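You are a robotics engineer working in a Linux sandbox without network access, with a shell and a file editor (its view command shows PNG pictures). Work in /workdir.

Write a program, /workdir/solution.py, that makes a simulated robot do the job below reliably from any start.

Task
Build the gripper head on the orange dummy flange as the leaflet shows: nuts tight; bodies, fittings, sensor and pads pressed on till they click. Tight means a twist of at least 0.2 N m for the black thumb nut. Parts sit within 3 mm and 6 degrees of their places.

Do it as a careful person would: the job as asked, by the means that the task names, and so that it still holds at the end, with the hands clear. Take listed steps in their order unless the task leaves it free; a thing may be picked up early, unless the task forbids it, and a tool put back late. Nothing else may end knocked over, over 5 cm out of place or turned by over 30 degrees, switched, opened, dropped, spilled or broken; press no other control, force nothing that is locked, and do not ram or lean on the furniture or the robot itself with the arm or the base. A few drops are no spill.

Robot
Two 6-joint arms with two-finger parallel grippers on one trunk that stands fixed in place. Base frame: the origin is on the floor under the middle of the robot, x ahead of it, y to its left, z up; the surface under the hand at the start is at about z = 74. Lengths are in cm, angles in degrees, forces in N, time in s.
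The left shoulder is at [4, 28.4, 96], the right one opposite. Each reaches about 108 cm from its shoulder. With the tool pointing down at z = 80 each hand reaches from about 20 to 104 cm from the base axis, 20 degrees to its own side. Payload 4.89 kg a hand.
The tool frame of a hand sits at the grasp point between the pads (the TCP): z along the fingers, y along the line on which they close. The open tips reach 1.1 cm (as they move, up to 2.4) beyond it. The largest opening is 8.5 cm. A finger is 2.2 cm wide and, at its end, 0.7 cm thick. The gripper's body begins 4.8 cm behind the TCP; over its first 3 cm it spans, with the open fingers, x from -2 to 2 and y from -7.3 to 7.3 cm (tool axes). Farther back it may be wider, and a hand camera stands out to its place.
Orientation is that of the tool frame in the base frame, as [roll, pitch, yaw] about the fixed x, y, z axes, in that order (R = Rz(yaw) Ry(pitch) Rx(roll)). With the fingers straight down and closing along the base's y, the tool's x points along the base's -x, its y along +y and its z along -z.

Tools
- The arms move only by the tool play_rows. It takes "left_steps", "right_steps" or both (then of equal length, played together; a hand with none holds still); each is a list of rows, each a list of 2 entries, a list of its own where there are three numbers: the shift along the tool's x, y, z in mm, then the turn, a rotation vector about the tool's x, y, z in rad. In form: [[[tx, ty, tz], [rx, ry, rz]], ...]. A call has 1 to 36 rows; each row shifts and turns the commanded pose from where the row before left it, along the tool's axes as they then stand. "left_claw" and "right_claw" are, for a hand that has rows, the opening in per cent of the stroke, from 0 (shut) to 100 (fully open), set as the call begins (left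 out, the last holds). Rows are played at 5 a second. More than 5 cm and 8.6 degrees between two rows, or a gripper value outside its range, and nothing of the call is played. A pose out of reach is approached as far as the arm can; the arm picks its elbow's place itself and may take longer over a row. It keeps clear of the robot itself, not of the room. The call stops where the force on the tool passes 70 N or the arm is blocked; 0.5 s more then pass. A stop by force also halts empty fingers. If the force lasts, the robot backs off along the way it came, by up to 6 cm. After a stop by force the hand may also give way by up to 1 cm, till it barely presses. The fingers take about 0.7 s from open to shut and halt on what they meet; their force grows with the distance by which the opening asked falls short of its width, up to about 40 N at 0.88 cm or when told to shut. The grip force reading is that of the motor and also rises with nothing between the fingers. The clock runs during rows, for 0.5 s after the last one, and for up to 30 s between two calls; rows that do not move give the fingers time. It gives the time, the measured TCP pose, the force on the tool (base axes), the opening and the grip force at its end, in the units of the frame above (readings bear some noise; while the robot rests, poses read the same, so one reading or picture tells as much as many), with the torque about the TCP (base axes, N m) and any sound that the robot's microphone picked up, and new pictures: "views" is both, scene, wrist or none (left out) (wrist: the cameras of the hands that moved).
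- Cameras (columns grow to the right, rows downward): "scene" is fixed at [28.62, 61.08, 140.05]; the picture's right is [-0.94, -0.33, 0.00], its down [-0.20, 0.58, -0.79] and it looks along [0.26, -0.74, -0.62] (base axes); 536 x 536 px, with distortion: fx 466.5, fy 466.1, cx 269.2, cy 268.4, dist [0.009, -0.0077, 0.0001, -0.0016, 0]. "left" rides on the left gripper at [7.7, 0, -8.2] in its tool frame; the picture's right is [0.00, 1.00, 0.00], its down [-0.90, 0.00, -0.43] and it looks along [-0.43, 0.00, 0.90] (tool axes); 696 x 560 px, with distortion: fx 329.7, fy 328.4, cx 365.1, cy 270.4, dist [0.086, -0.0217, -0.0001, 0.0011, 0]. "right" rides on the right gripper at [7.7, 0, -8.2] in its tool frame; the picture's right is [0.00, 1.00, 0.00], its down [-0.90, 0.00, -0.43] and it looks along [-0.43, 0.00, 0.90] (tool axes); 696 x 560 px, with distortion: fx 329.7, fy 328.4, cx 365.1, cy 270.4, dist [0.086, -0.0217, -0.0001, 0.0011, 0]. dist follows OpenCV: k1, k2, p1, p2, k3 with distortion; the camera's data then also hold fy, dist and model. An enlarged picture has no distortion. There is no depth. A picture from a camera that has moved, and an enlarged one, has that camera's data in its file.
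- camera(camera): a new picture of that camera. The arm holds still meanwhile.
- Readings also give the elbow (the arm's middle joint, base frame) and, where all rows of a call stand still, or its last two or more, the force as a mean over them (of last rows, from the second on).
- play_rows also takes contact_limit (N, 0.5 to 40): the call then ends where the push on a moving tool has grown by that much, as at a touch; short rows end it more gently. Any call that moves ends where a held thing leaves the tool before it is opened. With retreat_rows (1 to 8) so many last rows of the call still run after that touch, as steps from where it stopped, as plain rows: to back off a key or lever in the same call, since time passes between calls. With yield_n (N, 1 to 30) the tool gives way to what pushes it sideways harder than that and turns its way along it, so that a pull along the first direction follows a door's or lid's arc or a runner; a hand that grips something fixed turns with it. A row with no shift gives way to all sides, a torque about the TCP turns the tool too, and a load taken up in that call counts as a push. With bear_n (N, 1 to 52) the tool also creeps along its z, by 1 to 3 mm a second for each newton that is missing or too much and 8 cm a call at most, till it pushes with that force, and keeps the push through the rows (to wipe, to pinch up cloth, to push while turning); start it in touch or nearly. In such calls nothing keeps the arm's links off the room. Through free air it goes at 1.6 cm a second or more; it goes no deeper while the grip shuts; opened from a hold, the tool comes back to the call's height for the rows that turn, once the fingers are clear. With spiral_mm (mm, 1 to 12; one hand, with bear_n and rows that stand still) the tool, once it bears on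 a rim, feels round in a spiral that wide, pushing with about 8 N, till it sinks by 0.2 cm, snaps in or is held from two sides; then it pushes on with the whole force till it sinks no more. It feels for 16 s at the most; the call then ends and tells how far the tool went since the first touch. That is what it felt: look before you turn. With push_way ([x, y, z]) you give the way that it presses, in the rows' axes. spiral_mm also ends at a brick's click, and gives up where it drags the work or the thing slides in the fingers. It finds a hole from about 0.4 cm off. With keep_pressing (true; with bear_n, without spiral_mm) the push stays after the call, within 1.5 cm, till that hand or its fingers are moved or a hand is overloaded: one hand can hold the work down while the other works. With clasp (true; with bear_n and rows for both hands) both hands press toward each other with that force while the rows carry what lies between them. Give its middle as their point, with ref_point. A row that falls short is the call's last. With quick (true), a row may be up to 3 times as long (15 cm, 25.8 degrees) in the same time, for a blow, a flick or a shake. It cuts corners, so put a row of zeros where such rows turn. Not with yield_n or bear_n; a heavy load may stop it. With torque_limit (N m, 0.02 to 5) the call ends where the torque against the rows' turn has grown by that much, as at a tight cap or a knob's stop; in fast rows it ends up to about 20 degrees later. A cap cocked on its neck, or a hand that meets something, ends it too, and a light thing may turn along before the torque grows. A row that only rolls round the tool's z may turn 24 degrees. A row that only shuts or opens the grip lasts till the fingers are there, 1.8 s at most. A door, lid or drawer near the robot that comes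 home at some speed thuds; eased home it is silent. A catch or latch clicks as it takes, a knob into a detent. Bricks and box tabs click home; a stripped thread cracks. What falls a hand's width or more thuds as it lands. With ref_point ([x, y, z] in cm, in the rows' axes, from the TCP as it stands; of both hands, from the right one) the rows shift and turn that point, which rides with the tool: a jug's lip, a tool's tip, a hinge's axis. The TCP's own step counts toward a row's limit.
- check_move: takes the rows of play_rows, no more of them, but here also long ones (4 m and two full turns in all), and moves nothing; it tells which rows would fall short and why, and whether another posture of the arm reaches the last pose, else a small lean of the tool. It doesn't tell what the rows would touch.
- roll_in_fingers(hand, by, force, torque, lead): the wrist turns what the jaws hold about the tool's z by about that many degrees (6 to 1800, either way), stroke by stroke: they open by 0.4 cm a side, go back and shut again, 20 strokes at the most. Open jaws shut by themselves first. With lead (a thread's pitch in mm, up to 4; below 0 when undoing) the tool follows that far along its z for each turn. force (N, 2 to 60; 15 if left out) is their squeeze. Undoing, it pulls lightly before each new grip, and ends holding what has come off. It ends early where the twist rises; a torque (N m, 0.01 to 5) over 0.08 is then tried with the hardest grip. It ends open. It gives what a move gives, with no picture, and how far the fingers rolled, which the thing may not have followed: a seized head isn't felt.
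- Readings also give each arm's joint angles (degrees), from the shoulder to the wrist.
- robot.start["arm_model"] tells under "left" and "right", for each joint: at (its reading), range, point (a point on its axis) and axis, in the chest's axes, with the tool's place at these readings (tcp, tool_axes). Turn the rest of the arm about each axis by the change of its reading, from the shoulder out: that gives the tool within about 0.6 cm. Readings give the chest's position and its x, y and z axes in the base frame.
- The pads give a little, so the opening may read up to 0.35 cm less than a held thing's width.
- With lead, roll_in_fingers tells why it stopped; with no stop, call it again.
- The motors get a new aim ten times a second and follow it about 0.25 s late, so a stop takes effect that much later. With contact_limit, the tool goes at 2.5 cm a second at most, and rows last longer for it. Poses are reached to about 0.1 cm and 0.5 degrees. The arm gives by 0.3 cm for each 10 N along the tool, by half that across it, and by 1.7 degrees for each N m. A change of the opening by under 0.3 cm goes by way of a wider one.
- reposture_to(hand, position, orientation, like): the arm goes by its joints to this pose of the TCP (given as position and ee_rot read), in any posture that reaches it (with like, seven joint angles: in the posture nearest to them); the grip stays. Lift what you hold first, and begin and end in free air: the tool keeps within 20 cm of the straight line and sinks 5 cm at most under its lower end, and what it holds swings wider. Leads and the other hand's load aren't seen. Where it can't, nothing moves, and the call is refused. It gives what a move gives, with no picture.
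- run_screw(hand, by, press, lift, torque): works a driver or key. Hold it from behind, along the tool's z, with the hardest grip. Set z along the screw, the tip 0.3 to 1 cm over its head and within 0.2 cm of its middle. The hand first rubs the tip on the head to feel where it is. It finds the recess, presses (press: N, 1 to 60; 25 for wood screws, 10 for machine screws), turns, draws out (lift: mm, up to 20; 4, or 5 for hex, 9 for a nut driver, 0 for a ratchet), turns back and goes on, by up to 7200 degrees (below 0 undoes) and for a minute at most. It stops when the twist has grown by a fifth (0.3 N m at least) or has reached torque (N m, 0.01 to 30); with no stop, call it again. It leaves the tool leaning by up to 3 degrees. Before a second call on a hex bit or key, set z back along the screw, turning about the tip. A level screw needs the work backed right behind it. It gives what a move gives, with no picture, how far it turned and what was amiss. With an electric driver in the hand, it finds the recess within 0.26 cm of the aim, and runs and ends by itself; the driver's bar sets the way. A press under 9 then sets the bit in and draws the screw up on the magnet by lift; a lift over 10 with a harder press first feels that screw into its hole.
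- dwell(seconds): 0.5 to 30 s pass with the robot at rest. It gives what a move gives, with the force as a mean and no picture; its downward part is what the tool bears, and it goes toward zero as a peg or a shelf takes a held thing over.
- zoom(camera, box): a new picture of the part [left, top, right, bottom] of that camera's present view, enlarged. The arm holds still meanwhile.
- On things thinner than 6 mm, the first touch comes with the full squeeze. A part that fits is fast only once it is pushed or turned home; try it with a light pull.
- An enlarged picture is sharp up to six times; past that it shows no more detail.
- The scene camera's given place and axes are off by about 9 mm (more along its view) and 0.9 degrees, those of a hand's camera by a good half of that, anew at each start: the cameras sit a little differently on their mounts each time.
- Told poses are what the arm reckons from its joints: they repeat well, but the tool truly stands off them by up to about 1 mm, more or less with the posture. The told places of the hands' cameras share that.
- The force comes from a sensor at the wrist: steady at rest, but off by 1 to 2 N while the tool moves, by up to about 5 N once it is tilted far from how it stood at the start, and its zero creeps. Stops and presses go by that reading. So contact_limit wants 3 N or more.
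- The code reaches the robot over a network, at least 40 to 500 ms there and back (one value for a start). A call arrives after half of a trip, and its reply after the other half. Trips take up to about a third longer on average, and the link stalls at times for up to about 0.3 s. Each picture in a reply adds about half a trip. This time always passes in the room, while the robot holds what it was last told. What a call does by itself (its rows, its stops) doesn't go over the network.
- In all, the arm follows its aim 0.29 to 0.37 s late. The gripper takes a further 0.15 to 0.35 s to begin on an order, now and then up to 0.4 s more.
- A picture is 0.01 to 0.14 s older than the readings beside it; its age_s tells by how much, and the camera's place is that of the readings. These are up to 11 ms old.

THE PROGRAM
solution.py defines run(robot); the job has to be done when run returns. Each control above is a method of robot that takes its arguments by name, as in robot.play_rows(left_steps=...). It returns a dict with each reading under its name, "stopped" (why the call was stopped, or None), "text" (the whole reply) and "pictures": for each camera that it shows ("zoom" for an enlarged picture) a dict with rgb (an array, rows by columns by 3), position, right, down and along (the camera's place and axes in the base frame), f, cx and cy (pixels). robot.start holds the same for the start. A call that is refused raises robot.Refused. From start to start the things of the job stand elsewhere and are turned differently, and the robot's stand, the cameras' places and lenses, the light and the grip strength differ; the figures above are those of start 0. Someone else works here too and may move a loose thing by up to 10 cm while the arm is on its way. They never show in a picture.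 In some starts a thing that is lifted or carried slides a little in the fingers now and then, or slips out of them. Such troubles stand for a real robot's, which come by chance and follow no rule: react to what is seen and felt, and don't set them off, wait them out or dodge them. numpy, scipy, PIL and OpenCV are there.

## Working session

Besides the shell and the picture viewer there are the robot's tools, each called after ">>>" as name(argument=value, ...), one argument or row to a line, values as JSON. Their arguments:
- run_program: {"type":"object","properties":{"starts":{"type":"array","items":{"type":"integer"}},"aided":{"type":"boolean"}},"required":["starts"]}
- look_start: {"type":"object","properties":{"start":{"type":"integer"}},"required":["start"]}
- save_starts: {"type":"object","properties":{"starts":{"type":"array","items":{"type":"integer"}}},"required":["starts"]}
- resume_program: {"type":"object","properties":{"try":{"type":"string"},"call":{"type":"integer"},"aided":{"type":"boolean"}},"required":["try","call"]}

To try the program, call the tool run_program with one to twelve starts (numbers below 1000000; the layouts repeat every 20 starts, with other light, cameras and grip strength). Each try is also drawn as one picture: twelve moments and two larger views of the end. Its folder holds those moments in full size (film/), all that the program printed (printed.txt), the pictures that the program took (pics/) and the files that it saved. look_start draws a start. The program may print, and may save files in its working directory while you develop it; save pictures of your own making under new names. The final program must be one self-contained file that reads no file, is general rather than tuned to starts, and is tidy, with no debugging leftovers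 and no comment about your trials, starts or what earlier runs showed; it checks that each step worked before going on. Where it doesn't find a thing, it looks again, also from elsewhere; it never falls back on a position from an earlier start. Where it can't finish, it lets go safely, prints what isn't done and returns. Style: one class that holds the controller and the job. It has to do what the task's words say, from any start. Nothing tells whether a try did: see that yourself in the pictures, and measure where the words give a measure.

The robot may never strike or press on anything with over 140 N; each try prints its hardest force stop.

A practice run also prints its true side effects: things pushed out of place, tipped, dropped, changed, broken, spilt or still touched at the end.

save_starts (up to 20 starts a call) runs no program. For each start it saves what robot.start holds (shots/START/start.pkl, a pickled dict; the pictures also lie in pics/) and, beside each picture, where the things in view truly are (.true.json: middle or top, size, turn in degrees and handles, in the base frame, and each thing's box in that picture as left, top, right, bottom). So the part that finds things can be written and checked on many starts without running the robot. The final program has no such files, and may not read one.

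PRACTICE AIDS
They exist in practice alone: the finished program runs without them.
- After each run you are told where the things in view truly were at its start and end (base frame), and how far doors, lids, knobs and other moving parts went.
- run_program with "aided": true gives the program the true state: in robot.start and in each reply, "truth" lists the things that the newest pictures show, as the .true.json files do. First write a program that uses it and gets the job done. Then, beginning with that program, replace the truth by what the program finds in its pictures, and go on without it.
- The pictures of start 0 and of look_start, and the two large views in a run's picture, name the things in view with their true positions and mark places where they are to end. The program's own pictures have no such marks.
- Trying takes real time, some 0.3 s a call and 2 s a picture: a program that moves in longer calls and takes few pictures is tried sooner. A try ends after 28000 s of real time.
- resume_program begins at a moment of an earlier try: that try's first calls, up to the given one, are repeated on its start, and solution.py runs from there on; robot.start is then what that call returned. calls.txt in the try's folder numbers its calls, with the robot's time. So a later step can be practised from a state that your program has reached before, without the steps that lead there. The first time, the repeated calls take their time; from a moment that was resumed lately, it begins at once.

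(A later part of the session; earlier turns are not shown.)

```bash
cd /workdir && cat src/50_motion.py
```

```text
# -------------------------------------------------------------------------------------------- the job

HANDS = ("left", "right")
STILL = np.zeros(6)
APPROACH = 7.5
ATTEMPTS = 30
SEATED = 0.3

# Where to try next when a part lands on the rim of its seat: along the finger pads, and across them.
PECKS = [(0, 0)] + sorted(((0.08 * i + 0.04 * (j % 2), 0.07 * j) for i in range(-4, 5) for j in range(-2, 3)),
                          key=lambda peck: np.hypot(peck[0], 1.6 * peck[1]))[:27]


def rounded(step):
    return np.r_[np.round(step[:3], 2), np.round(step[3:], 4)]


class Setback(Exception):
    """A step did not work and has to be made good."""


class Impasse(Setback):
    """With what is known of the bench, there is no step to try."""


class GripperHeadJob:
    """Holds the robot, what is known of the bench, and the steps of the job."""

    def __init__(self, robot):
        self.robot = robot
        self.reply = robot.start
        self.commanded = {hand: self.measured(hand) for hand in HANDS}
        self.clicks = 0
        self.unheard = 0
        self.arms = {hand: arm_of(robot.start, hand) for hand in HANDS}
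        self.corrections = {hand: np.eye(4) for hand in HANDS}
        self.rests = {}
        self.seats = leaflet_seats()
        self.bench = None
        self.flanges = {}
        self.leaflet = None
        self.loose = []
        self.mounted = []
        self.failed_grips = []
        self.dead_ends = Counter()
        self.load = None
        self.hand = None

    # ---- the robot

    def call(self, name, **arguments):
        """Calls a control of the robot, keeps its readings, and counts the catches that are heard to take or let go."""
        try:
            reply = getattr(self.robot, name)(**arguments)
        except self.robot.Refused as refusal:
            raise Setback(f"the robot refused {name}: {refusal}") from refusal
        for heard in re.findall(r"heard: (.*)", reply.get("text") or ""):
            self.clicks += heard.count("snap") - heard.count("pop")
        if name not in ("camera", "zoom"):
            self.reply = reply
        return reply

    def measured(self, hand=None):
        hand = hand or self.hand
        pose = shift(*self.reply[f"{hand}_position"])
        pose[:3, :3] = Rotation.from_euler("xyz", self.reply[f"{hand}_ee_rot"], degrees=True).as_matrix()
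        return pose

    def tool(self, hand=None):
        return self.commanded[hand or self.hand]

    def gap(self, hand=None):
        return float(np.clip(self.reply[f"{hand or self.hand}_finger_gap"], 0, STROKE))

    def play(self, steps, gap=None, **options):
        """Plays steps of the working tool, rounded as the robot rounds them.  Returns why it stopped, if it did."""
        steps = [rounded(step) for step in steps]
        options[f"{self.hand}_steps"] = [[(10 * step[:3]).tolist(), step[3:].tolist()] for step in steps]
        if gap is not None:
            options[f"{self.hand}_claw"] = float(np.clip(100 * gap / STROKE, 0, 100))
        stopped = self.call("play_rows", **options)["stopped"] or ""
        at_limit = "row's line" in stopped
        rows = int(re.search(r"row (\d+)", stopped)[1]) if at_limit else len(steps)
        tool = np.linalg.multi_dot([self.tool()] + [twist(step) for step in steps[:rows]])
        if at_limit and "torque" not in stopped:
            way = unit(steps[rows - 1][:3])
            tool = tool @ shift(*way * (way @ apply(inverse(tool), self.measured()[:3, 3])))
        on_course = (at_limit or not stopped) and is_near(tool, self.measured(), 0.5 if stopped else 0.8, 2)
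        self.commanded[self.hand] = tool if on_course else self.measured()
        return stopped

    def follow(self, poses, gap=None, settle=0, **options):
        """Leads the tool through the poses, one a row.  Tells whether it got to the last."""
        poses = list(poses) + [poses[-1]] * settle
        for first in range(0, len(poses), 36):
            tool, steps = self.tool(), []
            for pose in poses[first:first + 36]:
                steps.append(rounded(untwist(inverse(tool) @ pose)))
                tool = tool @ twist(steps[-1])
            if self.play(steps, gap, **options) or not is_near(self.measured(), tool, 0.8, 2):
                return False
        return True

    def glide(self, goal, step=1.5, **options):
        """A straight move."""
        arm = self.arms[self.hand]
        start, end = tool_numbers(arm, self.tool()), tool_numbers(arm, goal)
        end[3] = start[3] + (end[3] - start[3] + 180) % 360 - 180
        return self.follow(sweep(start, end, step), **options)

    def look(self, point=None, radius=None):
        """A view from the working hand's camera, enlarged round a point if one is given."""
        if point is None:
            picture = self.call("camera", camera=self.hand)["pictures"][self.hand]
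        else:
            lens = self.robot.start["pictures"][self.hand]
            size = np.array(lens["rgb"].shape[1::-1])
            local = apply(inverse(self.tool() @ CAMERA_MOUNT @ self.corrections[self.hand]), point)
            depth = max(local[2], 3.0)
            half = np.clip(lens["f"] * radius / depth, 60, size / 2)
            middle = np.clip(lens["f"] * local[:2] / depth + [lens["cx"], lens["cy"]], half, size - half)
            box = np.rint(np.r_[middle - half, middle + half]).astype(int).tolist()
            picture = self.call("zoom", camera=self.hand, box=box)["pictures"]["zoom"]
        return self.hand_view(self.hand, picture)

    def hand_view(self, hand, picture):
        tool = self.commanded[hand] = told_camera(picture) @ inverse(CAMERA_MOUNT)
        view = view_of(picture, self.corrections[hand], [Record(form=hand_shape(self.gap(hand)), pose=tool)])
        view.tool = tool
        return view

    # ---- keeping clear

    def on_bench(self, *forms):
        if self.bench is None:
            return []
        leaflet = self.leaflet or Record(form=LEAFLET_RANGE, pose=self.bench)
        return [leaflet if form is LEAFLET else Record(form=form, pose=self.bench) for form in forms]

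    def things(self, *left_out):
        """All that stands on the bench."""
        parts = [part for part in self.loose + self.mounted if not is_among(part, left_out)]
        return self.on_bench(FLANGE, RACKS, LEAFLET, MACHINE) + parts

    def as_drawn(self, seat):
        """The part in a seat as the leaflet places it, free of the errors of measuring."""
        return Record(form=seat.form, pose=self.bench @ seat.place)

    def arm_room(self, hand, tools, idle=None):
        """For each tool pose, how far the arm's links stay from everything; below zero if it is out of reach."""
        posture = postures(self.arms[hand], tools)
        room = clearance(posture.balls[:, :-3], self.on_bench(WALL, MACHINE, LEAFLET, TABLE_TOP), 6) - 0.6
        room = np.minimum(room, posture.balls[:, :17, 2].min(axis=1) - MAT_LEVEL - 7)
        body = carried(tools, hand_balls(STROKE)[-7:])
        room = np.minimum(room, balls_apart(body, posture.balls[:, -10:]) - 2)
        other = HANDS[hand == "left"]
        idle = self.rests.get(other) if idle is None else idle
        if idle is not None:
            theirs = np.concatenate([postures(self.arms[other], idle[None]).balls,
                                     carried(idle[None], np.r_[hand_balls(STROKE)[-7:], [[0, 0, -4, 7]]])], axis=1)
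            room = np.minimum(room, balls_apart(np.concatenate([body, posture.balls[:, :17]], axis=1), theirs) - 3)
        return np.where(posture.reached, room, -9.0)

    def room(self, hand, tools, gap, things, load=None, idle=None):
        """For each tool pose, how far arm, hand and load stay from the things and the furniture."""
        balls = hand_balls(gap)
        if load is not None:
            points = apply(load.grip, load.form.cloud)
            balls = np.vstack([balls, np.c_[points, np.zeros(len(points))][::1 + len(points) // 300]])
        fixed = self.on_bench(WALL, TABLE_TOP) + [Record(form=STAND, pose=np.eye(4))]
        rooms = []
        for some in np.array_split(tools, 1 + len(tools) // 500):
            placed = np.concatenate([carried(some, balls), postures(self.arms[hand], some).balls[:, 6:17]], axis=1)
            rooms.append(np.minimum(clearance(placed, things + fixed), self.arm_room(hand, some, idle) + 1))
        return np.concatenate(rooms)

    def route(self, goal, gap):
        """Tool poses that lead to the goal clear of everything, by way of higher places if need be."""
        arm, things, idle = self.arms[self.hand], self.things(), self.tool(HANDS[self.hand == "left"])

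        def room(tools):
            return self.room(self.hand, tools, gap, things, self.load, idle)

        @functools.lru_cache(maxsize=None)
        def margin(a, b):
            """The least room between two stops, not counting where it is no tighter than at the route's near end."""
            tools = sweep(stops[a], stops[b], 1.2, 4)
            apart = np.linalg.norm(tools[:, None, :3, 3] - ends[:, :3, 3], axis=2)
            rooms, excused = room(tools), (tightness - 0.15 + 0.04 * np.maximum(apart - 12, 0)).min(axis=1)
            return min(rooms[rooms < excused], default=3) if postures(arm, tools[2:]).reached.all() else -9

        ends = np.array([self.tool(), goal])
        tightness = room(ends)
        start, end = (tool_numbers(arm, pose) for pose in ends)
        stops, firsts, lasts = [start, end], [0], [1]
        for numbers, chosen in ((start, firsts), (end, lasts)):
            inward = unit((arm.base - numbers[:3]) * [1, 1, 0] - [0, arm.base[1], 0])
            for height, back, level in itertools.product((88, 93, 99, 106, 119), (0, 4, 12, 25), (1, 0)):
                if height > numbers[2] - 6 and (level or back):
                    chosen.append(len(stops))
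                    stops.append(np.r_[(numbers[:3] + back * inward)[:2], height, numbers[3], level * numbers[4:]])
        weights = np.array([1, 1, 1, 0.2, 0.3, 0.3])
        ways = [list(dict.fromkeys([0, a, b, 1])) for a in firsts for b in lasts]
        ways.sort(key=lambda way: np.linalg.norm(np.diff([stops[k] for k in way], axis=0) * weights, axis=1).sum())
        for (wanted, pace), way in itertools.product([(2, 2.5 if self.load else 3.5), (0.8, 1.5)], ways):
            pairs = list(zip(way, way[1:]))
            if all(margin(*pair) >= wanted for pair in pairs[::2] + pairs[1::2]):
                return np.concatenate([sweep(stops[a], stops[b], pace, 7) for a, b in pairs])
        return None

    def travel(self, goal, gap=None, settle=1):
        poses = self.route(goal, max(self.gap(), gap or 0))
        return poses is not None and self.follow(poses, gap, settle)

    def choose_rests(self):
        """Where each arm waits while the other works: high up, so that the other can pass below it."""
        for hand, side in zip(HANDS, (1, -1)):
            tools = np.array([tool_pose([x, side * y, 124]) for y in (40, 33, 26, 20) for x in (50, 43, 36)])
            self.rests[hand] = tools[np.argmax(np.minimum(self.room(hand, tools, STROKE, self.things()), 2.9))]

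    def use(self, hand):
        """Makes a hand the working one, after sending the other to its rest."""
        if hand != self.hand:
            self.hand = HANDS[hand == "left"]
            if distance(self.tool(), self.rests[self.hand]) > 2:
                self.travel(self.rests[self.hand], settle=0)
            self.hand = hand

    def viewpoints(self, hand, point, away, yaw=None, tilt=(0, 0)):
        """Free tool poses from which the camera sees a point past the fingers, each with its cost, best first."""
        arm = self.arms[hand]
        if yaw is None:
            yaw = 0.5 * np.degrees(np.arctan2(point[1] - arm.base[1], point[0] - arm.base[0]))
        aim = shift(*(-CAMERA_MOUNT[:3, 3] - away * unit(np.array([-0.16, 0, 1]))))
        leans = (0, -12, 12, -24, 24, -38, 38)
        options = np.array(list(itertools.product((0, -30, 30, -70, 70), leans, leans)), float)
        tools = np.array([tool_pose(point, yaw + option[0], option[1:] + tilt) @ aim for option in options])
        costs = np.linalg.norm(options * [0.3, 1, 1], axis=1)
        order = [k for k in np.argsort(costs)[self.arm_room(hand, tools)[np.argsort(costs)] > 1][:30]]
        free = self.room(hand, tools[order], STROKE, self.things()) > 1.9 if order else []
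        return [(costs[k], tools[k]) for k, fine in zip(order, free) if fine]

    def look_at(self, point, away, radius, hands=HANDS, **bearing):
        """Takes the handiest camera to where it sees a point well.  Returns the view, or None."""
        options = [(cost + 8 * (hand != self.hand), hand, tool) for hand in hands
                   for cost, tool in self.viewpoints(hand, point, away, **bearing)[:3]]
        for _, hand, tool in sorted(options, key=lambda option: option[0]):
            self.use(hand)
            if self.travel(tool, STROKE, settle=2):
                return self.look(point, radius)
        return None

    # ---- finding things

    def find_bench(self):
        """Finds the flange in the first pictures, or else while the hands look about."""
        pictures = self.robot.start["pictures"]
        self.bench = find_flange([view_of(pictures["scene"], np.eye(4))]
                                 + [self.hand_view(hand, pictures[hand]) for hand in HANDS])
        for x, (self.hand, side) in itertools.product((55, 42, 68), zip(HANDS, (1, -1))):
            if self.bench is None and self.travel(tool_pose([x, 22 * side - 8, 114])):
                scene = view_of(self.call("camera", camera="scene")["pictures"]["scene"], np.eye(4))
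                self.bench = find_flange([self.look(), scene])
        self.hand = None
        if self.bench is None:
            raise Setback("the flange is not found")

    def calibrate_camera(self, hand, away):
        """Looks at the flange from several sides to learn how the hand's camera sits."""
        views = []
        for yaw, tilt in ((-75, (0, 0)), (0, (0, -28)), (0, (0, 8)), (75, (0, 0))):
            view = self.look_at(apply(self.bench, [0, 0, 3]), away, 15, [hand], yaw=yaw, tilt=tilt)
            views += [view] if view else []
        flange, correction = calibrate(views, self.bench, self.corrections[hand])
        if len(views) < 3 or agreement(views, FLANGE, flange).edges < 0.7:
            return False
        self.flanges[hand], self.corrections[hand] = flange, correction
        poses = list(self.flanges.values())
        self.bench = shift(*np.mean(poses, axis=0)[:2, 3], MAT_LEVEL) @ turn("z", heading(np.mean(poses, axis=0)))
        for seat in self.open_seats():
            seat.pose, seat.seen_by = flange @ seat.place, hand
        return True

    def views_of(self, places):
        views = [self.look_at(apply(self.bench, [x, y, 1]), 33, 17.5, list(self.flanges)) for x, y in places]
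        return [view for view in views if view]

    def views_round(self, point, away, radius, tilts=((22, 0), (0, -30), (-22, 0))):
        """Views of a point from several sides."""
        views = [self.look_at(point, away, radius, list(self.flanges), tilt=tilt) for tilt in tilts]
        return [view for view in views if view]

    def open_seats(self):
        return [seat for seat in self.seats if not is_among(seat, self.mounted)]

    def missing(self):
        """The kinds of the parts that are needed and whose places are not known."""
        needed, known = (Counter(part.kind for part in parts) for parts in (self.open_seats(), self.loose))
        return list((needed - known).elements())

    def review(self, views, anywhere=False):
        """Forgets the loose parts whose places the views show empty, and adds the missing ones that they show.

        Those are sought on the table or, with anywhere, also on top of what stands there."""
        for part in list(self.loose):
            match = measure(views, part.kind, part.pose, self.things(part)).match
            if match.length > 5 * part.form.radius and match.edges < 0.4:
                self.forget(part)
                P("   forgot", part.kind, fm(middle_of(part)), round(match.edges, 2))
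        things = self.things()
        supports = [thing for thing in things if anywhere and is_among(thing.form, BROAD)]
        for part in find_parts(views, self.bench, things, self.missing(), supports):
            part.pose = grounded(part, self.bench)
            self.loose.append(part)
            NOTE("found", views[-1], part, part)
        for part in self.loose:
            if part.kind == "pad" and not is_among(part, things) and (self.mounted or is_lying(part.pose)):
                self.find_socket(part)

    def find_socket(self, pad):
        """Looks all round a pad that may have tumbled, as only its socket tells which way it lies."""
        views = self.views_round(middle_of(pad), 24, 5, ((-35, 0), (0, 35), (35, 0), (0, -35)))
        found = [measure(views, "pad", pad.pose @ tumble, self.things(pad)) for tumble in PAD_TUMBLES]
        P("   socket", len(views), [(round(lean(one.pose)), round(one.match.merit, 1)) for one in found])
        pad.pose = grounded(max(found, key=lambda one: one.match.merit + 0.3 * (lean(one.pose) < 20)), self.bench)

    def forget(self, part):
        self.loose = [other for other in self.loose if other is not part]

    def survey(self):
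        """Looks over the whole bench for the parts."""
        views = []
        for hand, places in (("right", [(0, -16), (0, -33), (18, -35), (-17, -33), (-17, -16), (-17, 1), (0, 1)]),
                             ("left", [(0, 18), (18, 24), (0, 33), (-17, 35), (-17, 18)])):
            if hand not in self.flanges and not any(self.calibrate_camera(hand, away) for away in (28, 34, 24)):
                continue
            views += self.views_of(places)
        if not views:
            raise Setback("the flange cannot be measured")
        self.leaflet = find_leaflet(views, self.bench, self.leaflet)
        self.review(views)
        if self.missing():
            self.review(views, True)

    def search(self, point):
        """Looks for missing parts round a point, then over the whole bench, then from close by round the flange."""
        self.review(self.views_round(np.r_[point[:2], MAT_LEVEL + 1], 29, 23 if "beam" in self.missing() else 14), True)
        if self.missing():
            self.survey()
        for x, y in ((5, -10), (5, 10), (-4, 0), (0, -27), (6, 0)):
            if self.missing():
                self.review(self.views_round(apply(self.bench, [x, y, 1]), 27, 12), True)
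```

```bash
cd /workdir && cat src/60_job.py src/70_mount.py
```

```text
    # ---- choosing a grip

    def rate(self, hand, poses, offsets, widths, things, slacks=(0.4, 0.2), away=raised):
        """For each tool pose in a part's frame, the best of the part's poses: the tool pose, opening and cost.

        The fingers, opened by one of the slacks, must be free to move away."""
        tools = (poses[:, None] @ offsets).reshape(-1, 4, 4)
        widths = np.tile(widths, len(poses))
        slopes = np.degrees(np.arccos(np.clip(-tools[:, 2, 2], -1, 1)))
        posture = postures(self.arms[hand], tools)
        costs, openings = np.full(len(tools), np.inf), np.zeros(len(tools))
        for width in set(widths):
            index = np.flatnonzero(posture.reached & (widths == width) & (slopes < 63) & (abs(tools[:, 2, 1]) < 0.72))
            index = index[self.room(hand, tools[index], width, things) > 0.08] if len(index) else index
            for rank, slack in enumerate(slacks):
                if len(index):
                    path = np.concatenate([away(tools[index], length) for length in (0.6, 1.7, 3.2, 5, APPROACH)])
                    room = self.room(hand, path, width + 2 * slack, things).reshape(5, -1).min(axis=0)
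                    opened = carried(tools[index], hand_balls(width + 2 * slack))
                    room = np.minimum(room, clearance(opened, things) + 0.1)
                    cost = 7 * rank + 40 * np.maximum(0.65 - room, 0) + 120 * np.maximum(0.3 - room, 0)
                    cost[room < 0.12] = np.inf
                    better = index[cost < costs[index]]
                    costs[index], openings[better] = np.minimum(costs[index], cost), width + 2 * slack
                    index = index[cost > 7 * (rank + 1)]
        costs += 0.4 * slopes + 6 * (posture.spin / 150) ** 2 + 0.5 * np.maximum(np.abs(posture.bend - 87) - 55, 0)
        costs += 60 * np.repeat(poses[:, 2, 3] - poses[0, 2, 3], len(offsets))
        for failed in self.failed_grips:
            costs += 40 * (np.abs(tools - failed) * [3, 3, 3, 1] < 1).all(axis=(1, 2))
        best = costs.reshape(len(poses), -1).argmin(axis=0) * len(offsets) + np.arange(len(offsets))
        return Record(tools=tools[best], openings=openings[best], costs=costs[best])

    def ways_to_take(self, part, grips, things):
        """The grips by which either hand can take a part up from among the things, the best first."""
        tables = []
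        for hand in self.flanges:
            take = self.rate(hand, alike(part.kind, part.pose), grips.approaches, grips.spans, things,
                             (0.9, 0.5, 0.25), drawn_back)
            table = Record(**vars(grips), takes=take.tools, openings=take.openings)
            table.hands = np.full(len(take.tools), hand)
            table.costs = grips.costs + take.costs + 4 * (hand != self.hand) + 30 * self.dead_ends[hand]
            tables.append(table)
        ways = joined(tables)
        return some_of(ways, np.argsort(ways.costs)[:np.isfinite(ways.costs).sum()])

    def taking_cost(self, part, things):
        """How much speaks against the best way to take a part up from among the things."""
        return min(self.ways_to_take(part, grips_under(part.kind, 20), things).costs, default=np.inf)

    def plan_with(self, ways, part, goal):
        """Of the ways to take a part, the best one by which it can be put down in the goal's pose, or None."""
        things = self.things(part, *self.mounted) + [self.as_drawn(seat) for seat in self.mounted]
        drops = (0,) if goal.host or part.kind in SLENDER and not is_lying(goal.pose) else (0, 0.25, 0.6, 1.1)
        pose = self.as_drawn(goal).pose if goal.host else goal.pose
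        poses = np.concatenate([shift(z=drop) @ alike(part.kind, pose) for drop in drops])
        best = None
        for first, hand in itertools.product(range(0, len(ways.costs), 60), self.flanges):
            some = some_of(ways, first + np.flatnonzero(ways.hands[first:first + 60] == hand))
            if len(some.costs) and (not best or best.cost > some.costs[0] + 8):
                put = self.rate(hand, poses, some.tools, some.widths, things)
                costs = some.costs + 1.5 * put.costs
                k = costs.argmin()
                best = cheapest([best, Record(
                    part=part, goal=goal, hand=hand, cost=costs[k], grip=inverse(some.tools[k]), width=some.widths[k],
                    approach=some.approaches[k], span=some.spans[k], take=some.takes[k], opening=some.openings[k],
                    put=put.tools[k], release=put.openings[k])])
        return best

    def plan(self, part, seat, *left_out):
        """The best way to bring a part to a seat, or None."""
        for limit in (11, 22, MAKESHIFT):
            ways = self.ways_to_take(part, grips_under(part.kind, limit), self.things(part, *left_out))
            plan = self.plan_with(ways, part, seat)
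            if plan and plan.cost < limit + 16:
                break
        return plan

    def free_places(self, part):
        """Ways in which a part could rest on the mat with room round it, the handiest place first."""
        grid = ground_grid(self.bench, (-21, 8, -32, 33), 2, 0).reshape(-1, 3)
        things = self.things(part)
        room = clearance(np.c_[grid + 0.5 * UP, np.zeros(len(grid))][:, None], things, 7)
        costs = 0.1 * np.linalg.norm(grid[:, :2] - [56, self.bench[1, 3] / 2], axis=1) - room
        while np.isfinite(costs.min()):
            place = grid[costs.argmin()]
            costs[np.linalg.norm(grid - place, axis=1) < 7] = np.inf
            for rotation, period in RESTS[part.kind]:
                for yaw in range(0, period if period > 90 else 1, 45):
                    pose = resting(part.form, turn("z", yaw + heading(self.bench)) @ rotation, place)
                    goal = Record(kind=part.kind, form=part.form, pose=pose, depth=0.0, host=None)
                    if clearance(points_of(goal), things) > 1:
                        yield goal

    def detour(self, part):
        """The best way to bring a part to a place on the mat from which it is easier to put on."""
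        seat, things = next(seat for seat in self.open_seats() if seat.kind == part.kind), self.things(part)
        ways, plans = self.ways_to_take(part, grips_of(part.kind), things), []
        if min(ways.costs, default=np.inf) > 60 or part.kind == "beam" and lean(part.pose) > 100:
            more = self.ways_to_take(part, askew_grips(part.kind), things)
            bests = [some_of(more, np.flatnonzero(more.widths == width)[:30]) for width in set(more.widths)]
            ways = joined([ways, *bests])
        for place in itertools.islice(self.free_places(part), 60 if len(ways.costs) else 0):
            is_new = distance(place.pose, part.pose) > 5 or lean(inverse(place.pose) @ part.pose) > 40
            plan = self.plan_with(ways, part, place) if is_new else None
            if plan and (not plans or plan.cost < cheapest(plans).cost):
                onward = self.plan(place, seat, part)
                plan.cost += onward.cost if onward else 300 + 3 * lean(place.pose)
                plans.append(plan)
                if cheapest(plans).cost < ways.costs[0] + 45 + 10 * len(plans):
                    break
        return cheapest(plans)

    def gets_hemmed_in(self, part):
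        """Whether a part would be hard to take once the parts before it are mounted, and is easier to take now."""
        last = max(k for k, seat in enumerate(self.seats) if seat.kind == part.kind)
        coming = self.seats[len(self.mounted):last]
        if not any(np.linalg.norm((middle_of(part) - middle_of(seat))[:2]) < 9 for seat in coming):
            return False
        later = self.taking_cost(part, self.things(part) + coming)
        return later > 40 and later > self.taking_cost(part, self.things(part)) + 15

    def choose(self, seat):
        """What to do next for a seat: take a part straight there, or first to a better place, or clear its way."""
        parts = [part for part in self.loose if part.kind == seat.kind]
        parts = [part for part in parts if middle_of(part)[2] > MAT_LEVEL + DISC_TOP] or parts
        for other in self.loose:
            plan = other.kind != seat.kind and self.gets_hemmed_in(other) and self.detour(other)
            if plan:
                return plan
        plan = cheapest(self.plan(part, seat) for part in parts)
        if not plan or plan.cost > 100:
            plan = cheapest([plan, *map(self.detour, parts)])
        return plan or next(filter(None, map(self.clear_round, parts)), None)

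    def clear_round(self, part):
        """The best way to lay aside a neighbour that keeps the fingers from a part, or None."""
        near = [other for other in self.loose if other is not part and clearance(points_of(other), [part], 9) < 5]
        if self.taking_cost(part, self.things(part, *near)) + 15 >= self.taking_cost(part, self.things(part)):
            return None
        near.sort(key=lambda other: (self.taking_cost(part, self.things(part, other)), distance(other.pose, part.pose)))
        return next(filter(None, map(self.detour, near)), None)

    def plan_push(self, part, push):
        """The best way to hold the shut fingers for a push, or None.  The cost tells where it gets the part."""
        things, plans = self.things(part), []
        from_edge = -outside(TABLE_TOP, apply(inverse(self.bench), [middle_of(push.moved)]) * [1, 1, 0] - 4 * UP)[0]
        points = points_of(push.moved) + [0, 0, 0.1, 0]
        if from_edge < 3 or clearance(points, self.things(*self.loose) + self.on_bench(TABLE_TOP)) < -0.05:
            return None
        tilts = [(0, 0)] + [slope * turn("z", yaw)[:2, 0] for slope in (15, 28, 40, 54) for yaw in range(0, 360, 20)]
        turns = np.array([tool_pose([0, 0, 0], yaw, tilt) for yaw in range(-90, 270, 45) for tilt in tilts])
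        turns = drawn_back(turns, tip_reach(0))
        heights = points_of(part)[:, 2]
        turns[:, 2, 3] += heights.min() - carried(turns, hand_balls(0))[:, :, 2].min(axis=1)
        overs = (0.2, 1.05) if np.ptp(heights) > 1.3 else (0.2,)
        starts = [(0, np.ptp(heights) + 0.2)] if push.on_top else itertools.product((1.2, 1.8, 2.8), overs)
        for hand, (back, over) in itertools.product(self.flanges, starts):
            stops = [shift(*(push.point + along * push.way)[:2], over) for along in (-back, PUSH / 2 - 1, PUSH - 1)]
            tools = turns[postures(self.arms[hand], stops[0] @ turns).reached]
            for stop, length in ((0, 0), (1, 0), (2, 0), (0, 3), (0, APPROACH), (2, 3), (2, APPROACH)):
                if len(tools):
                    placed = drawn_back(stops[stop] @ tools, length)
                    tools = tools[self.room(hand, placed, 0, things + [part] * (stop == 0)) > 0.15]
            plans += [Record(part=part, hand=hand, start=stops[0] @ tool, end=stops[-1] @ tool, on_top=push.on_top,
                             cost=0.4 * (180 - lean(tool)) - back + 10 * over) for tool in tools]
        for plan, failed in itertools.product(plans, self.failed_grips):
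            plan.cost += 60 * (distance(plan.start, failed) < 1.5)
        plan = cheapest(plans)
        if plan:
            handy = apply(self.bench, [-12, 0, 0])
            before, after = (np.linalg.norm(middle_of(one) - handy) for one in (part, push.moved))
            plan.cost += min(self.taking_cost(push.moved, things), 150 if after < max(before, 25) else np.inf)
            room = clearance(points, things)
            plan.cost += 5 * after - 12 * room + 80 * (room < -0.05) + 50 * push.on_top
        return plan

    # ---- taking up and putting down

    def visit(self, part, hand, tool, gap):
        """Brings a hand over a part, which then no longer counts as lying there, and measures it from close by."""
        self.use(hand)
        self.failed_grips.append(tool)
        if not self.travel(drawn_back(tool, APPROACH), gap, settle=2):
            self.dead_ends[hand] += 1
            raise Setback("there is no way to the part")
        view = self.look(middle_of(part), part.form.radius + 3)
        self.forget(part)
        seen = measure([view], part.kind, part.pose, self.things(), 0.6)
        NOTE("take", view, seen, part)
        unmoved = part.kind not in FLAT and seen.match.edges > 0.45 and distance(seen.pose, part.pose) < 0.25
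        if not seen.sure and not unmoved:
            raise Setback("the part is not where it was")
        return settled(seen)

    def lift(self, length):
        """Takes the hand up or, where there is more room that way, back along its fingers."""
        stops = np.linspace(1, length, int(length))
        paths = [np.array([away(self.tool(), stop) for stop in stops]) for away in (raised, drawn_back)]
        rooms = [min(*self.room(self.hand, path, self.gap(), self.things(), self.load), 0.3) for path in paths]
        return self.follow(paths[np.argmax(rooms)], settle=1, contact_limit=20)

    def nudge(self, plan):
        """Slides a part that cannot be gripped a little way over the table."""
        self.visit(plan.part, plan.hand, plan.start, 3)
        self.play([STILL], 0)
        if self.glide(plan.start, 0.5, contact_limit=5) or distance(self.tool(), plan.start) < 0.3:
            if plan.on_top:
                self.glide(shift(z=-1) @ plan.start, 0.08, contact_limit=3)
                self.glide(shift(z=-0.14) @ self.tool(), 0.07)
            self.glide(moved_to(plan.end, [*plan.end[:2, 3], self.tool()[2, 3]]), 0.4, contact_limit=8)
            self.glide(shift(*0.6 * unit((plan.start - plan.end)[:3, 3])) @ self.tool(), 0.4)
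        self.lift(APPROACH)
        self.search(plan.end[:3, 3])

    def take(self, plan):
        """Grips a part and lifts it."""
        part = plan.part
        pose = self.visit(part, plan.hand, plan.take, plan.opening)
        tool = nearest_alike(part.kind, pose, plan.take @ inverse(plan.approach)) @ plan.approach
        self.glide(drawn_back(tool, APPROACH))
        if not self.glide(tool, 0.5, contact_limit=5) and distance(self.tool(), tool) > 0.3:
            raise Setback("the fingers met something")
        self.play([STILL], 0)
        if not min(plan.width, plan.span) - 0.5 < self.gap() < max(plan.width, plan.span) + 0.3:
            self.play([STILL], plan.opening)
            raise Setback("the fingers did not close on the part")
        grip = shift(*apply(inverse(self.tool()), tool[:3, 3]) * [1, 0, 1]) @ plan.grip
        self.load = Record(kind=part.kind, form=part.form, grip=grip, gripped=grip, width=plan.width)
        lifted = self.lift(APPROACH)
        self.check_load()
        if not lifted and distance(self.tool(), tool) < 4:
            self.glide(tool, 0.5, contact_limit=5)
            self.let_go(plan.opening)
            raise Setback("the part is caught")
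        self.failed_grips.pop()

    def check_load(self):
        if "left the tool" in (self.reply["stopped"] or ""):
            self.play([STILL] * 2, 0)
        if self.gap() < 0.3:
            self.load = None
< truncated lines 243-260 >
...  view = self.look((middle + entry) / 2, load.form.radius + 3)
        view.screens = [Record(form=hand_shape(load.width + 0.2), pose=view.tool)]
        held = find_held(view, load.kind, load.gripped)
        NOTE("slid" if hasattr(held, "slid") else "held", view, held, Record(pose=view.tool @ load.gripped))
        load.grip = inverse(view.tool) @ held.pose
        view.screens.append(held)
        views.append(view)
        if goal.host:
            host = goal.host
            expected = self.flanges[self.hand] @ host.place
            others = [thing for thing in self.things(host) if not thing.form is host.form is FLANGE]
            spread = [0.3, 0.3, 0.06, 0.3, 0.3, 2]
            found = fit(views[-2:], host.form, expected, spread, (0.3, 0.2, 0.12, 0.08, 0.06), others)
            NOTE("host", view, Record(kind=host.kind, form=host.form, pose=found, match=agreement([view], host.form, found, others)), Record(pose=expected))
            goal.pose, goal.seen_by = found @ inverse(host.place) @ goal.place, self.hand

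    def hover(self, goal, views):
        """Brings the load just over its goal, looking until it is there."""
        for _ in range(4):
            self.sight(goal, views)
            tool = self.aim(goal)
            above = shift(z=goal.depth + 0.4) @ tool
            if self.room(self.hand, np.array([above, tool]), self.load.width, self.things()).min() < -0.25:
                raise Setback("the part lies badly in the fingers")
            if is_near(self.tool(), above, 0.35, 2):
                break
            self.glide(above, 0.7, settle=1, contact_limit=6)
            self.check_load()
        return tool

    def lower(self, tool, depth):
        """Lowers the load to a tool pose till it touches, slowly at the rim.  Tells how much higher it stays."""
        heights = np.r_[depth + np.r_[0.35, 0.35, np.arange(0.25, -0.4, -0.08)], np.arange(depth - 0.5, -0.6, -0.2)]
        self.follow([shift(z=z) @ tool for z in heights], contact_limit=4)
        self.check_load()
        return self.measured()[2, 3] - tool[2, 3]

    def let_go(self, gap):
        self.play([STILL], gap)
        self.load = None
        self.lift(5)

    def set_down(self, plan):
        place = plan.goal
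        place.pose = plan.put @ plan.grip
        self.carry(shift(z=2) @ plan.put)
        self.lower(self.hover(place, []) if plan.span == plan.width and place.kind not in FLAT else plan.put, 0)
        self.let_go(plan.release)
        self.search(middle_of(place))

    # ---- putting a part on

    def clicks_due(self, *seats):
        """How many more catches have to be heard to take for the mounted parts and these to be fast."""
        return sum(seat.kind in CLICKING for seat in [*self.mounted, *seats]) - self.clicks

    def insert(self, seat):
        """Feels for the seat and presses the load in."""
        views, rims = [], []
        for along, across in PECKS:
            tool = self.hover(seat, views)
            self.goal = tool
            tool = shift(*(along * np.cross(UP, tool[:3, 1]) + across * tool[:3, 1])) @ tool
            rims.append(self.press(seat, tool) - seat.depth)
            if rims[-1] < -0.55:
                return
            if len(rims) > 1 and min(rims[-2:]) > 0.2:
                self.load.gripped = shift(*-min(rims[-2:]) * tool[2, :3]) @ self.load.grip
                rims.clear()
            self.glide(shift(z=seat.depth + 0.45 + max(rims[-1:] + [0])) @ tool, 0.3, settle=1)
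            self.check_load()
        raise Setback("the part does not go in")

    def press(self, seat, tool):
        """Lowers the load and, if it enters the seat, presses harder step by step.  Tells how much higher it stays."""
        clicks = self.clicks
        height = self.lower(tool, seat.depth)
        for force, entered in ((7, 0.1), (10, 0.55), (15, 0.55)):
            if seat.kind in CLICKING:
                home = self.clicks > clicks or height < -0.15
            else:
                home = height < (0.95 if seat.kind == "nut" else 0.25)
            if home or height > seat.depth - entered:
                break
            here, downs = moved_to(tool, self.measured()[:3, 3]), np.r_[0, np.arange(0, height + 0.8, 0.1)]
            self.follow([shift(z=-down) @ here for down in downs], contact_limit=force)
            self.check_load()
            height = self.measured()[2, 3] - tool[2, 3]
        return height

    def stroke(self, seat, degrees, pace, gap, torque):
        """Grips a nut afresh and turns it on.  Tells whether the twist rose to the torque."""
        def roll(total, step, sink):
            count = int(abs(total) / step) + 1
            return [np.array([0, 0, sink / count, 0, 0, np.radians(total / count)])] * count

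        arm, width = self.arms[self.hand], HOLDS["nut"][0][0]
        tool = tool_pose(apply(seat.pose, [0, 0, 0.45 + tip_reach(width)]), tool_numbers(arm, self.tool())[3])
        self.play([STILL], width + 0.9)
        if not is_near(self.tool(), tool, 0.4, 2):
            self.glide(tool, 0.5, contact_limit=8)
        back = roll(postures(arm, tool[None]).spin[0] - degrees / 2, 23, 0)
        self.play([untwist(inverse(self.tool()) @ tool)] + back)
        self.play([STILL], gap)
        if abs(self.gap() - width) > 0.3:
            raise Setback("the nut is not on its stud")
        return "torque" in self.play(roll(degrees, pace, NUT_LEAD * degrees / 360), torque_limit=torque)

    def reach_down(self, tools, gap, seat):
        """Brings a hand over the first of the tool poses at a seat that it has room for.  Returns that pose or None."""
        options = []
        for hand, flange in self.flanges.items():
            change = flange @ inverse(self.flanges[seat.seen_by])
            rooms = [self.room(hand, shift(z=z) @ change @ tools, gap, self.things(seat)) for z in (0, 5)]
            options += [(0.01 * rank + 0.2 * (hand != self.hand) - min(room, 0.6), hand, change, tools[rank])
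                        for rank, room in enumerate(np.minimum(*rooms)) if room > -0.8]
        for _, hand, change, tool in sorted(options, key=lambda option: option[0]):
            self.use(hand)
            if self.travel(shift(z=5) @ change @ tool, gap, settle=2):
                seat.pose, seat.seen_by = change @ seat.pose, hand
                return change @ tool
        return None

    def tighten(self, seat):
        """Runs a nut down with a light grip, then tightens it with the hardest, well past the twist that is asked."""
        if self.reach_down(tool_pose(apply(seat.pose, [0, 0, 3]))[None], 3.5, seat) is None:
            raise Setback("there is no way to the nut")
        any(self.stroke(seat, 316, 20, 2.1, 0.1) for _ in range(10))
        if not any(self.stroke(seat, 100, 3, 0, 0.24) for _ in range(5)):
            raise Setback("the nut does not get tight")
        self.stroke(seat, 50, 2, 0, 0.36)
        self.let_go(3.4)

    def push_home(self, seat, force):
        """Presses on a part that stands in its seat with the shut finger tips, if they can get there."""
        top = apply(seat.pose, [0, 0, seat.form.corners[:, 2].max()])
        tools = np.array([tool_pose(top, heading(seat.pose) + yaw, (0, -tilt)) @ shift(z=-tip_reach(0) - tilt / 80)
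                          for tilt in (0, 8, 16, 24) for yaw in (-90, 0, 180, 90)])
        tool = self.reach_down(tools, 0, seat)
        if tool is None:
            return
        if self.glide(shift(z=0.7) @ tool, 0.3, settle=1, contact_limit=force):
            self.glide(shift(z=-0.8) @ tool, 0.06, contact_limit=force)
        self.glide(shift(z=5) @ self.tool(), 1.0)
        self.play([STILL], 4)

    def height_in(self, seat, views, rises=(0,)):
        """How far above its place the views show a part in a seat, or None if they show none there."""
        others, spread, found = self.things(seat), [0.06, 0.06, 0.3, 1, 1, 3], []
        for rise in rises:
            pose = fit(views, seat.form, shift(z=rise) @ seat.pose, spread, (0.3, 0.2, 0.12, 0.08), others)
            match = agreement(views, seat.form, pose, others, 0.1 * (len(views) > 1))
            NOTE("done", views[-1], Record(kind=seat.kind, form=seat.form, pose=pose, match=match), seat)
            x, y, z = apply(inverse(seat.pose), pose[:3, 3])
            if min(match.edges, match.explained, match.colours + 0.15) > 0.5 and np.hypot(x, y) < 0.3:
                found.append((match.merit, z))
        return max(found)[1] if found else None

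    def inspect(self, seat):
        """Looks at a seat from three sides for a part in it.  Gives its height as height_in does."""
        views = self.views_round(middle_of(seat), 24, seat.form.radius + 3)
        return self.height_in(seat, views, np.arange(0, seat.depth - 0.3, 0.4))

    def is_down(self, seat):
        """Whether the part in a seat is seen to be right down."""
        height = self.height_in(seat, [self.look(middle_of(seat), seat.form.radius + 3)])
        if height is None or height > SEATED:
            height = self.inspect(seat)
        if height is None:
            raise Setback("the part does not sit in its place")
        return height < SEATED

    def make_fast(self, seat):
        """Finishes a part that stands in its seat, and counts it as mounted once it is seen and heard to be home."""
        if seat.kind == "nut":
            self.tighten(seat)
        for force in (6, 10, 14, None):
            if self.is_down(seat) and (self.clicks_due(seat) <= 0 or not force):
                self.mounted.append(seat)
                return
            if not force or seat.kind == "nut":
                raise Setback("the part does not go right down")
            self.push_home(seat, force)

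    def uppermost(self):
        """The mounted parts that bear no other, the latest first."""
        hosts = [seat.host for seat in self.mounted]
        return [seat for seat in self.mounted[::-1] if seat.kind != "plate" and not is_among(seat, hosts)]

    def close_catches(self):
        """Presses on one part after the other for as long as a catch was heard to let go and not to take again."""
        for seat in self.uppermost():
            if self.clicks_due() > 0 and seat.kind != "nut":
                self.push_home(seat, 10)
        self.unheard += max(self.clicks_due(), 0)
        self.clicks += self.clicks_due()

    def mount(self, plan):
        seat = plan.goal
        self.carry(shift(z=seat.depth + 3.6) @ plan.put)
        self.insert(seat)
        self.let_go(plan.release)
        self.goal = None
        self.make_fast(seat)

    # ---- the whole job

    def free_hand(self):
        """Lifts the working hand clear, and lays what it holds on the mat."""
        self.goal = None
        if not self.load and self.reply[f"{self.hand}_grip_force"] > 2 and self.gap() > 0.3:
            self.play([STILL], self.gap() + 0.8)
        self.lift(max(MAT_LEVEL + 11 - self.tool()[2, 3], 4))
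        load = self.load
        if load:
            for place in self.free_places(load):
                poses = alike(load.kind, place.pose)
                put = self.rate(self.hand, poses, inverse(load.grip)[None], [load.width], self.things())
                if self.gap() < 0.3:
                    break
                if np.isfinite(put.costs[0]) and self.travel(shift(z=4) @ put.tools[0]):
                    self.glide(shift(z=-1) @ put.tools[0], 0.2, contact_limit=4)
                    break
            self.let_go(self.gap() + 0.8)

    def recover(self, seat):
        """After a setback: empties the hand, and finds what is missing, be it in the seat."""
        self.free_hand()
        point = self.tool()[:3, 3]
        at_seat = np.linalg.norm(point[:2] - seat.pose[:2, 3]) < 4
        if not at_seat:
            self.search(point)
        if seat.kind in self.missing() and self.inspect(seat) is not None:
            self.make_fast(seat)
        elif at_seat:
            self.search(point)

    def advance(self, seat):
        """Does the next thing toward filling a seat."""
        plan = self.choose(seat)
        PLAN(seat, plan)
        if plan:
            self.take(plan)
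            (self.mount if plan.goal is seat else self.set_down)(plan)
            return
        parts = [part for part in self.loose if part.kind == seat.kind]
        plan = cheapest(self.plan_push(part, push) for part in parts for push in pushes(part))
        if not plan:
            raise Impasse("the part cannot be reached" if parts else "no such part is found")
        self.nudge(plan)

    def build(self, seat, step):
        """Brings a part to a seat and makes it fast there, making good what goes wrong on the way."""
        reason, impasses = "it took too many steps", 0
        self.dead_ends.clear()
        for _ in range(ATTEMPTS):
            try:
                step(seat)
                step = self.advance
            except Setback as setback:
                P("!!", setback)
                step, reason = self.recover, setback
                impasses += isinstance(setback, Impasse)
                if impasses > 3:
                    break
            if is_among(seat, self.mounted):
                return
        raise Setback(f"the {seat.kind} could not be put on: {reason}")

    def check_over(self):
        """Looks once more at the parts on top, and puts on again any that has come off."""
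        for seat in self.uppermost():
            view = self.look_at(middle_of(seat), 22, seat.form.radius + 3, list(self.flanges))
            height = self.height_in(seat, [view]) if view else None
            if height is None or height > SEATED:
                height = self.inspect(seat)
            if height is None or height > SEATED:
                self.mounted = [other for other in self.mounted if other is not seat]
                self.build(seat, self.recover if height is None else self.make_fast)

    def park(self):
        """Lets go of anything held and takes both hands clear."""
        if self.hand and self.rests:
            if self.load or self.tool()[2, 3] < MAT_LEVEL + 18:
                self.free_hand()
            for self.hand in (self.hand, HANDS[self.hand == "left"]):
                self.travel(self.rests[self.hand], STROKE)

    def run(self):
        try:
            self.find_bench()
            self.choose_rests()
            self.survey()
            if self.missing():
                self.search(apply(self.bench, [7, 0, 0]))
            for seat in self.seats:
                self.build(seat, self.advance)
                self.close_catches()
            self.check_over()
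            self.close_catches()
        except Setback as setback:
            left = ", ".join(seat.kind for seat in self.open_seats())
            print(f"Stopped because {setback}.  Not mounted: {left or 'nothing'}.")
        finally:
            self.park()
        if self.unheard:
            print(f"{self.unheard} of the parts sit in their places but were not heard to click.")
```

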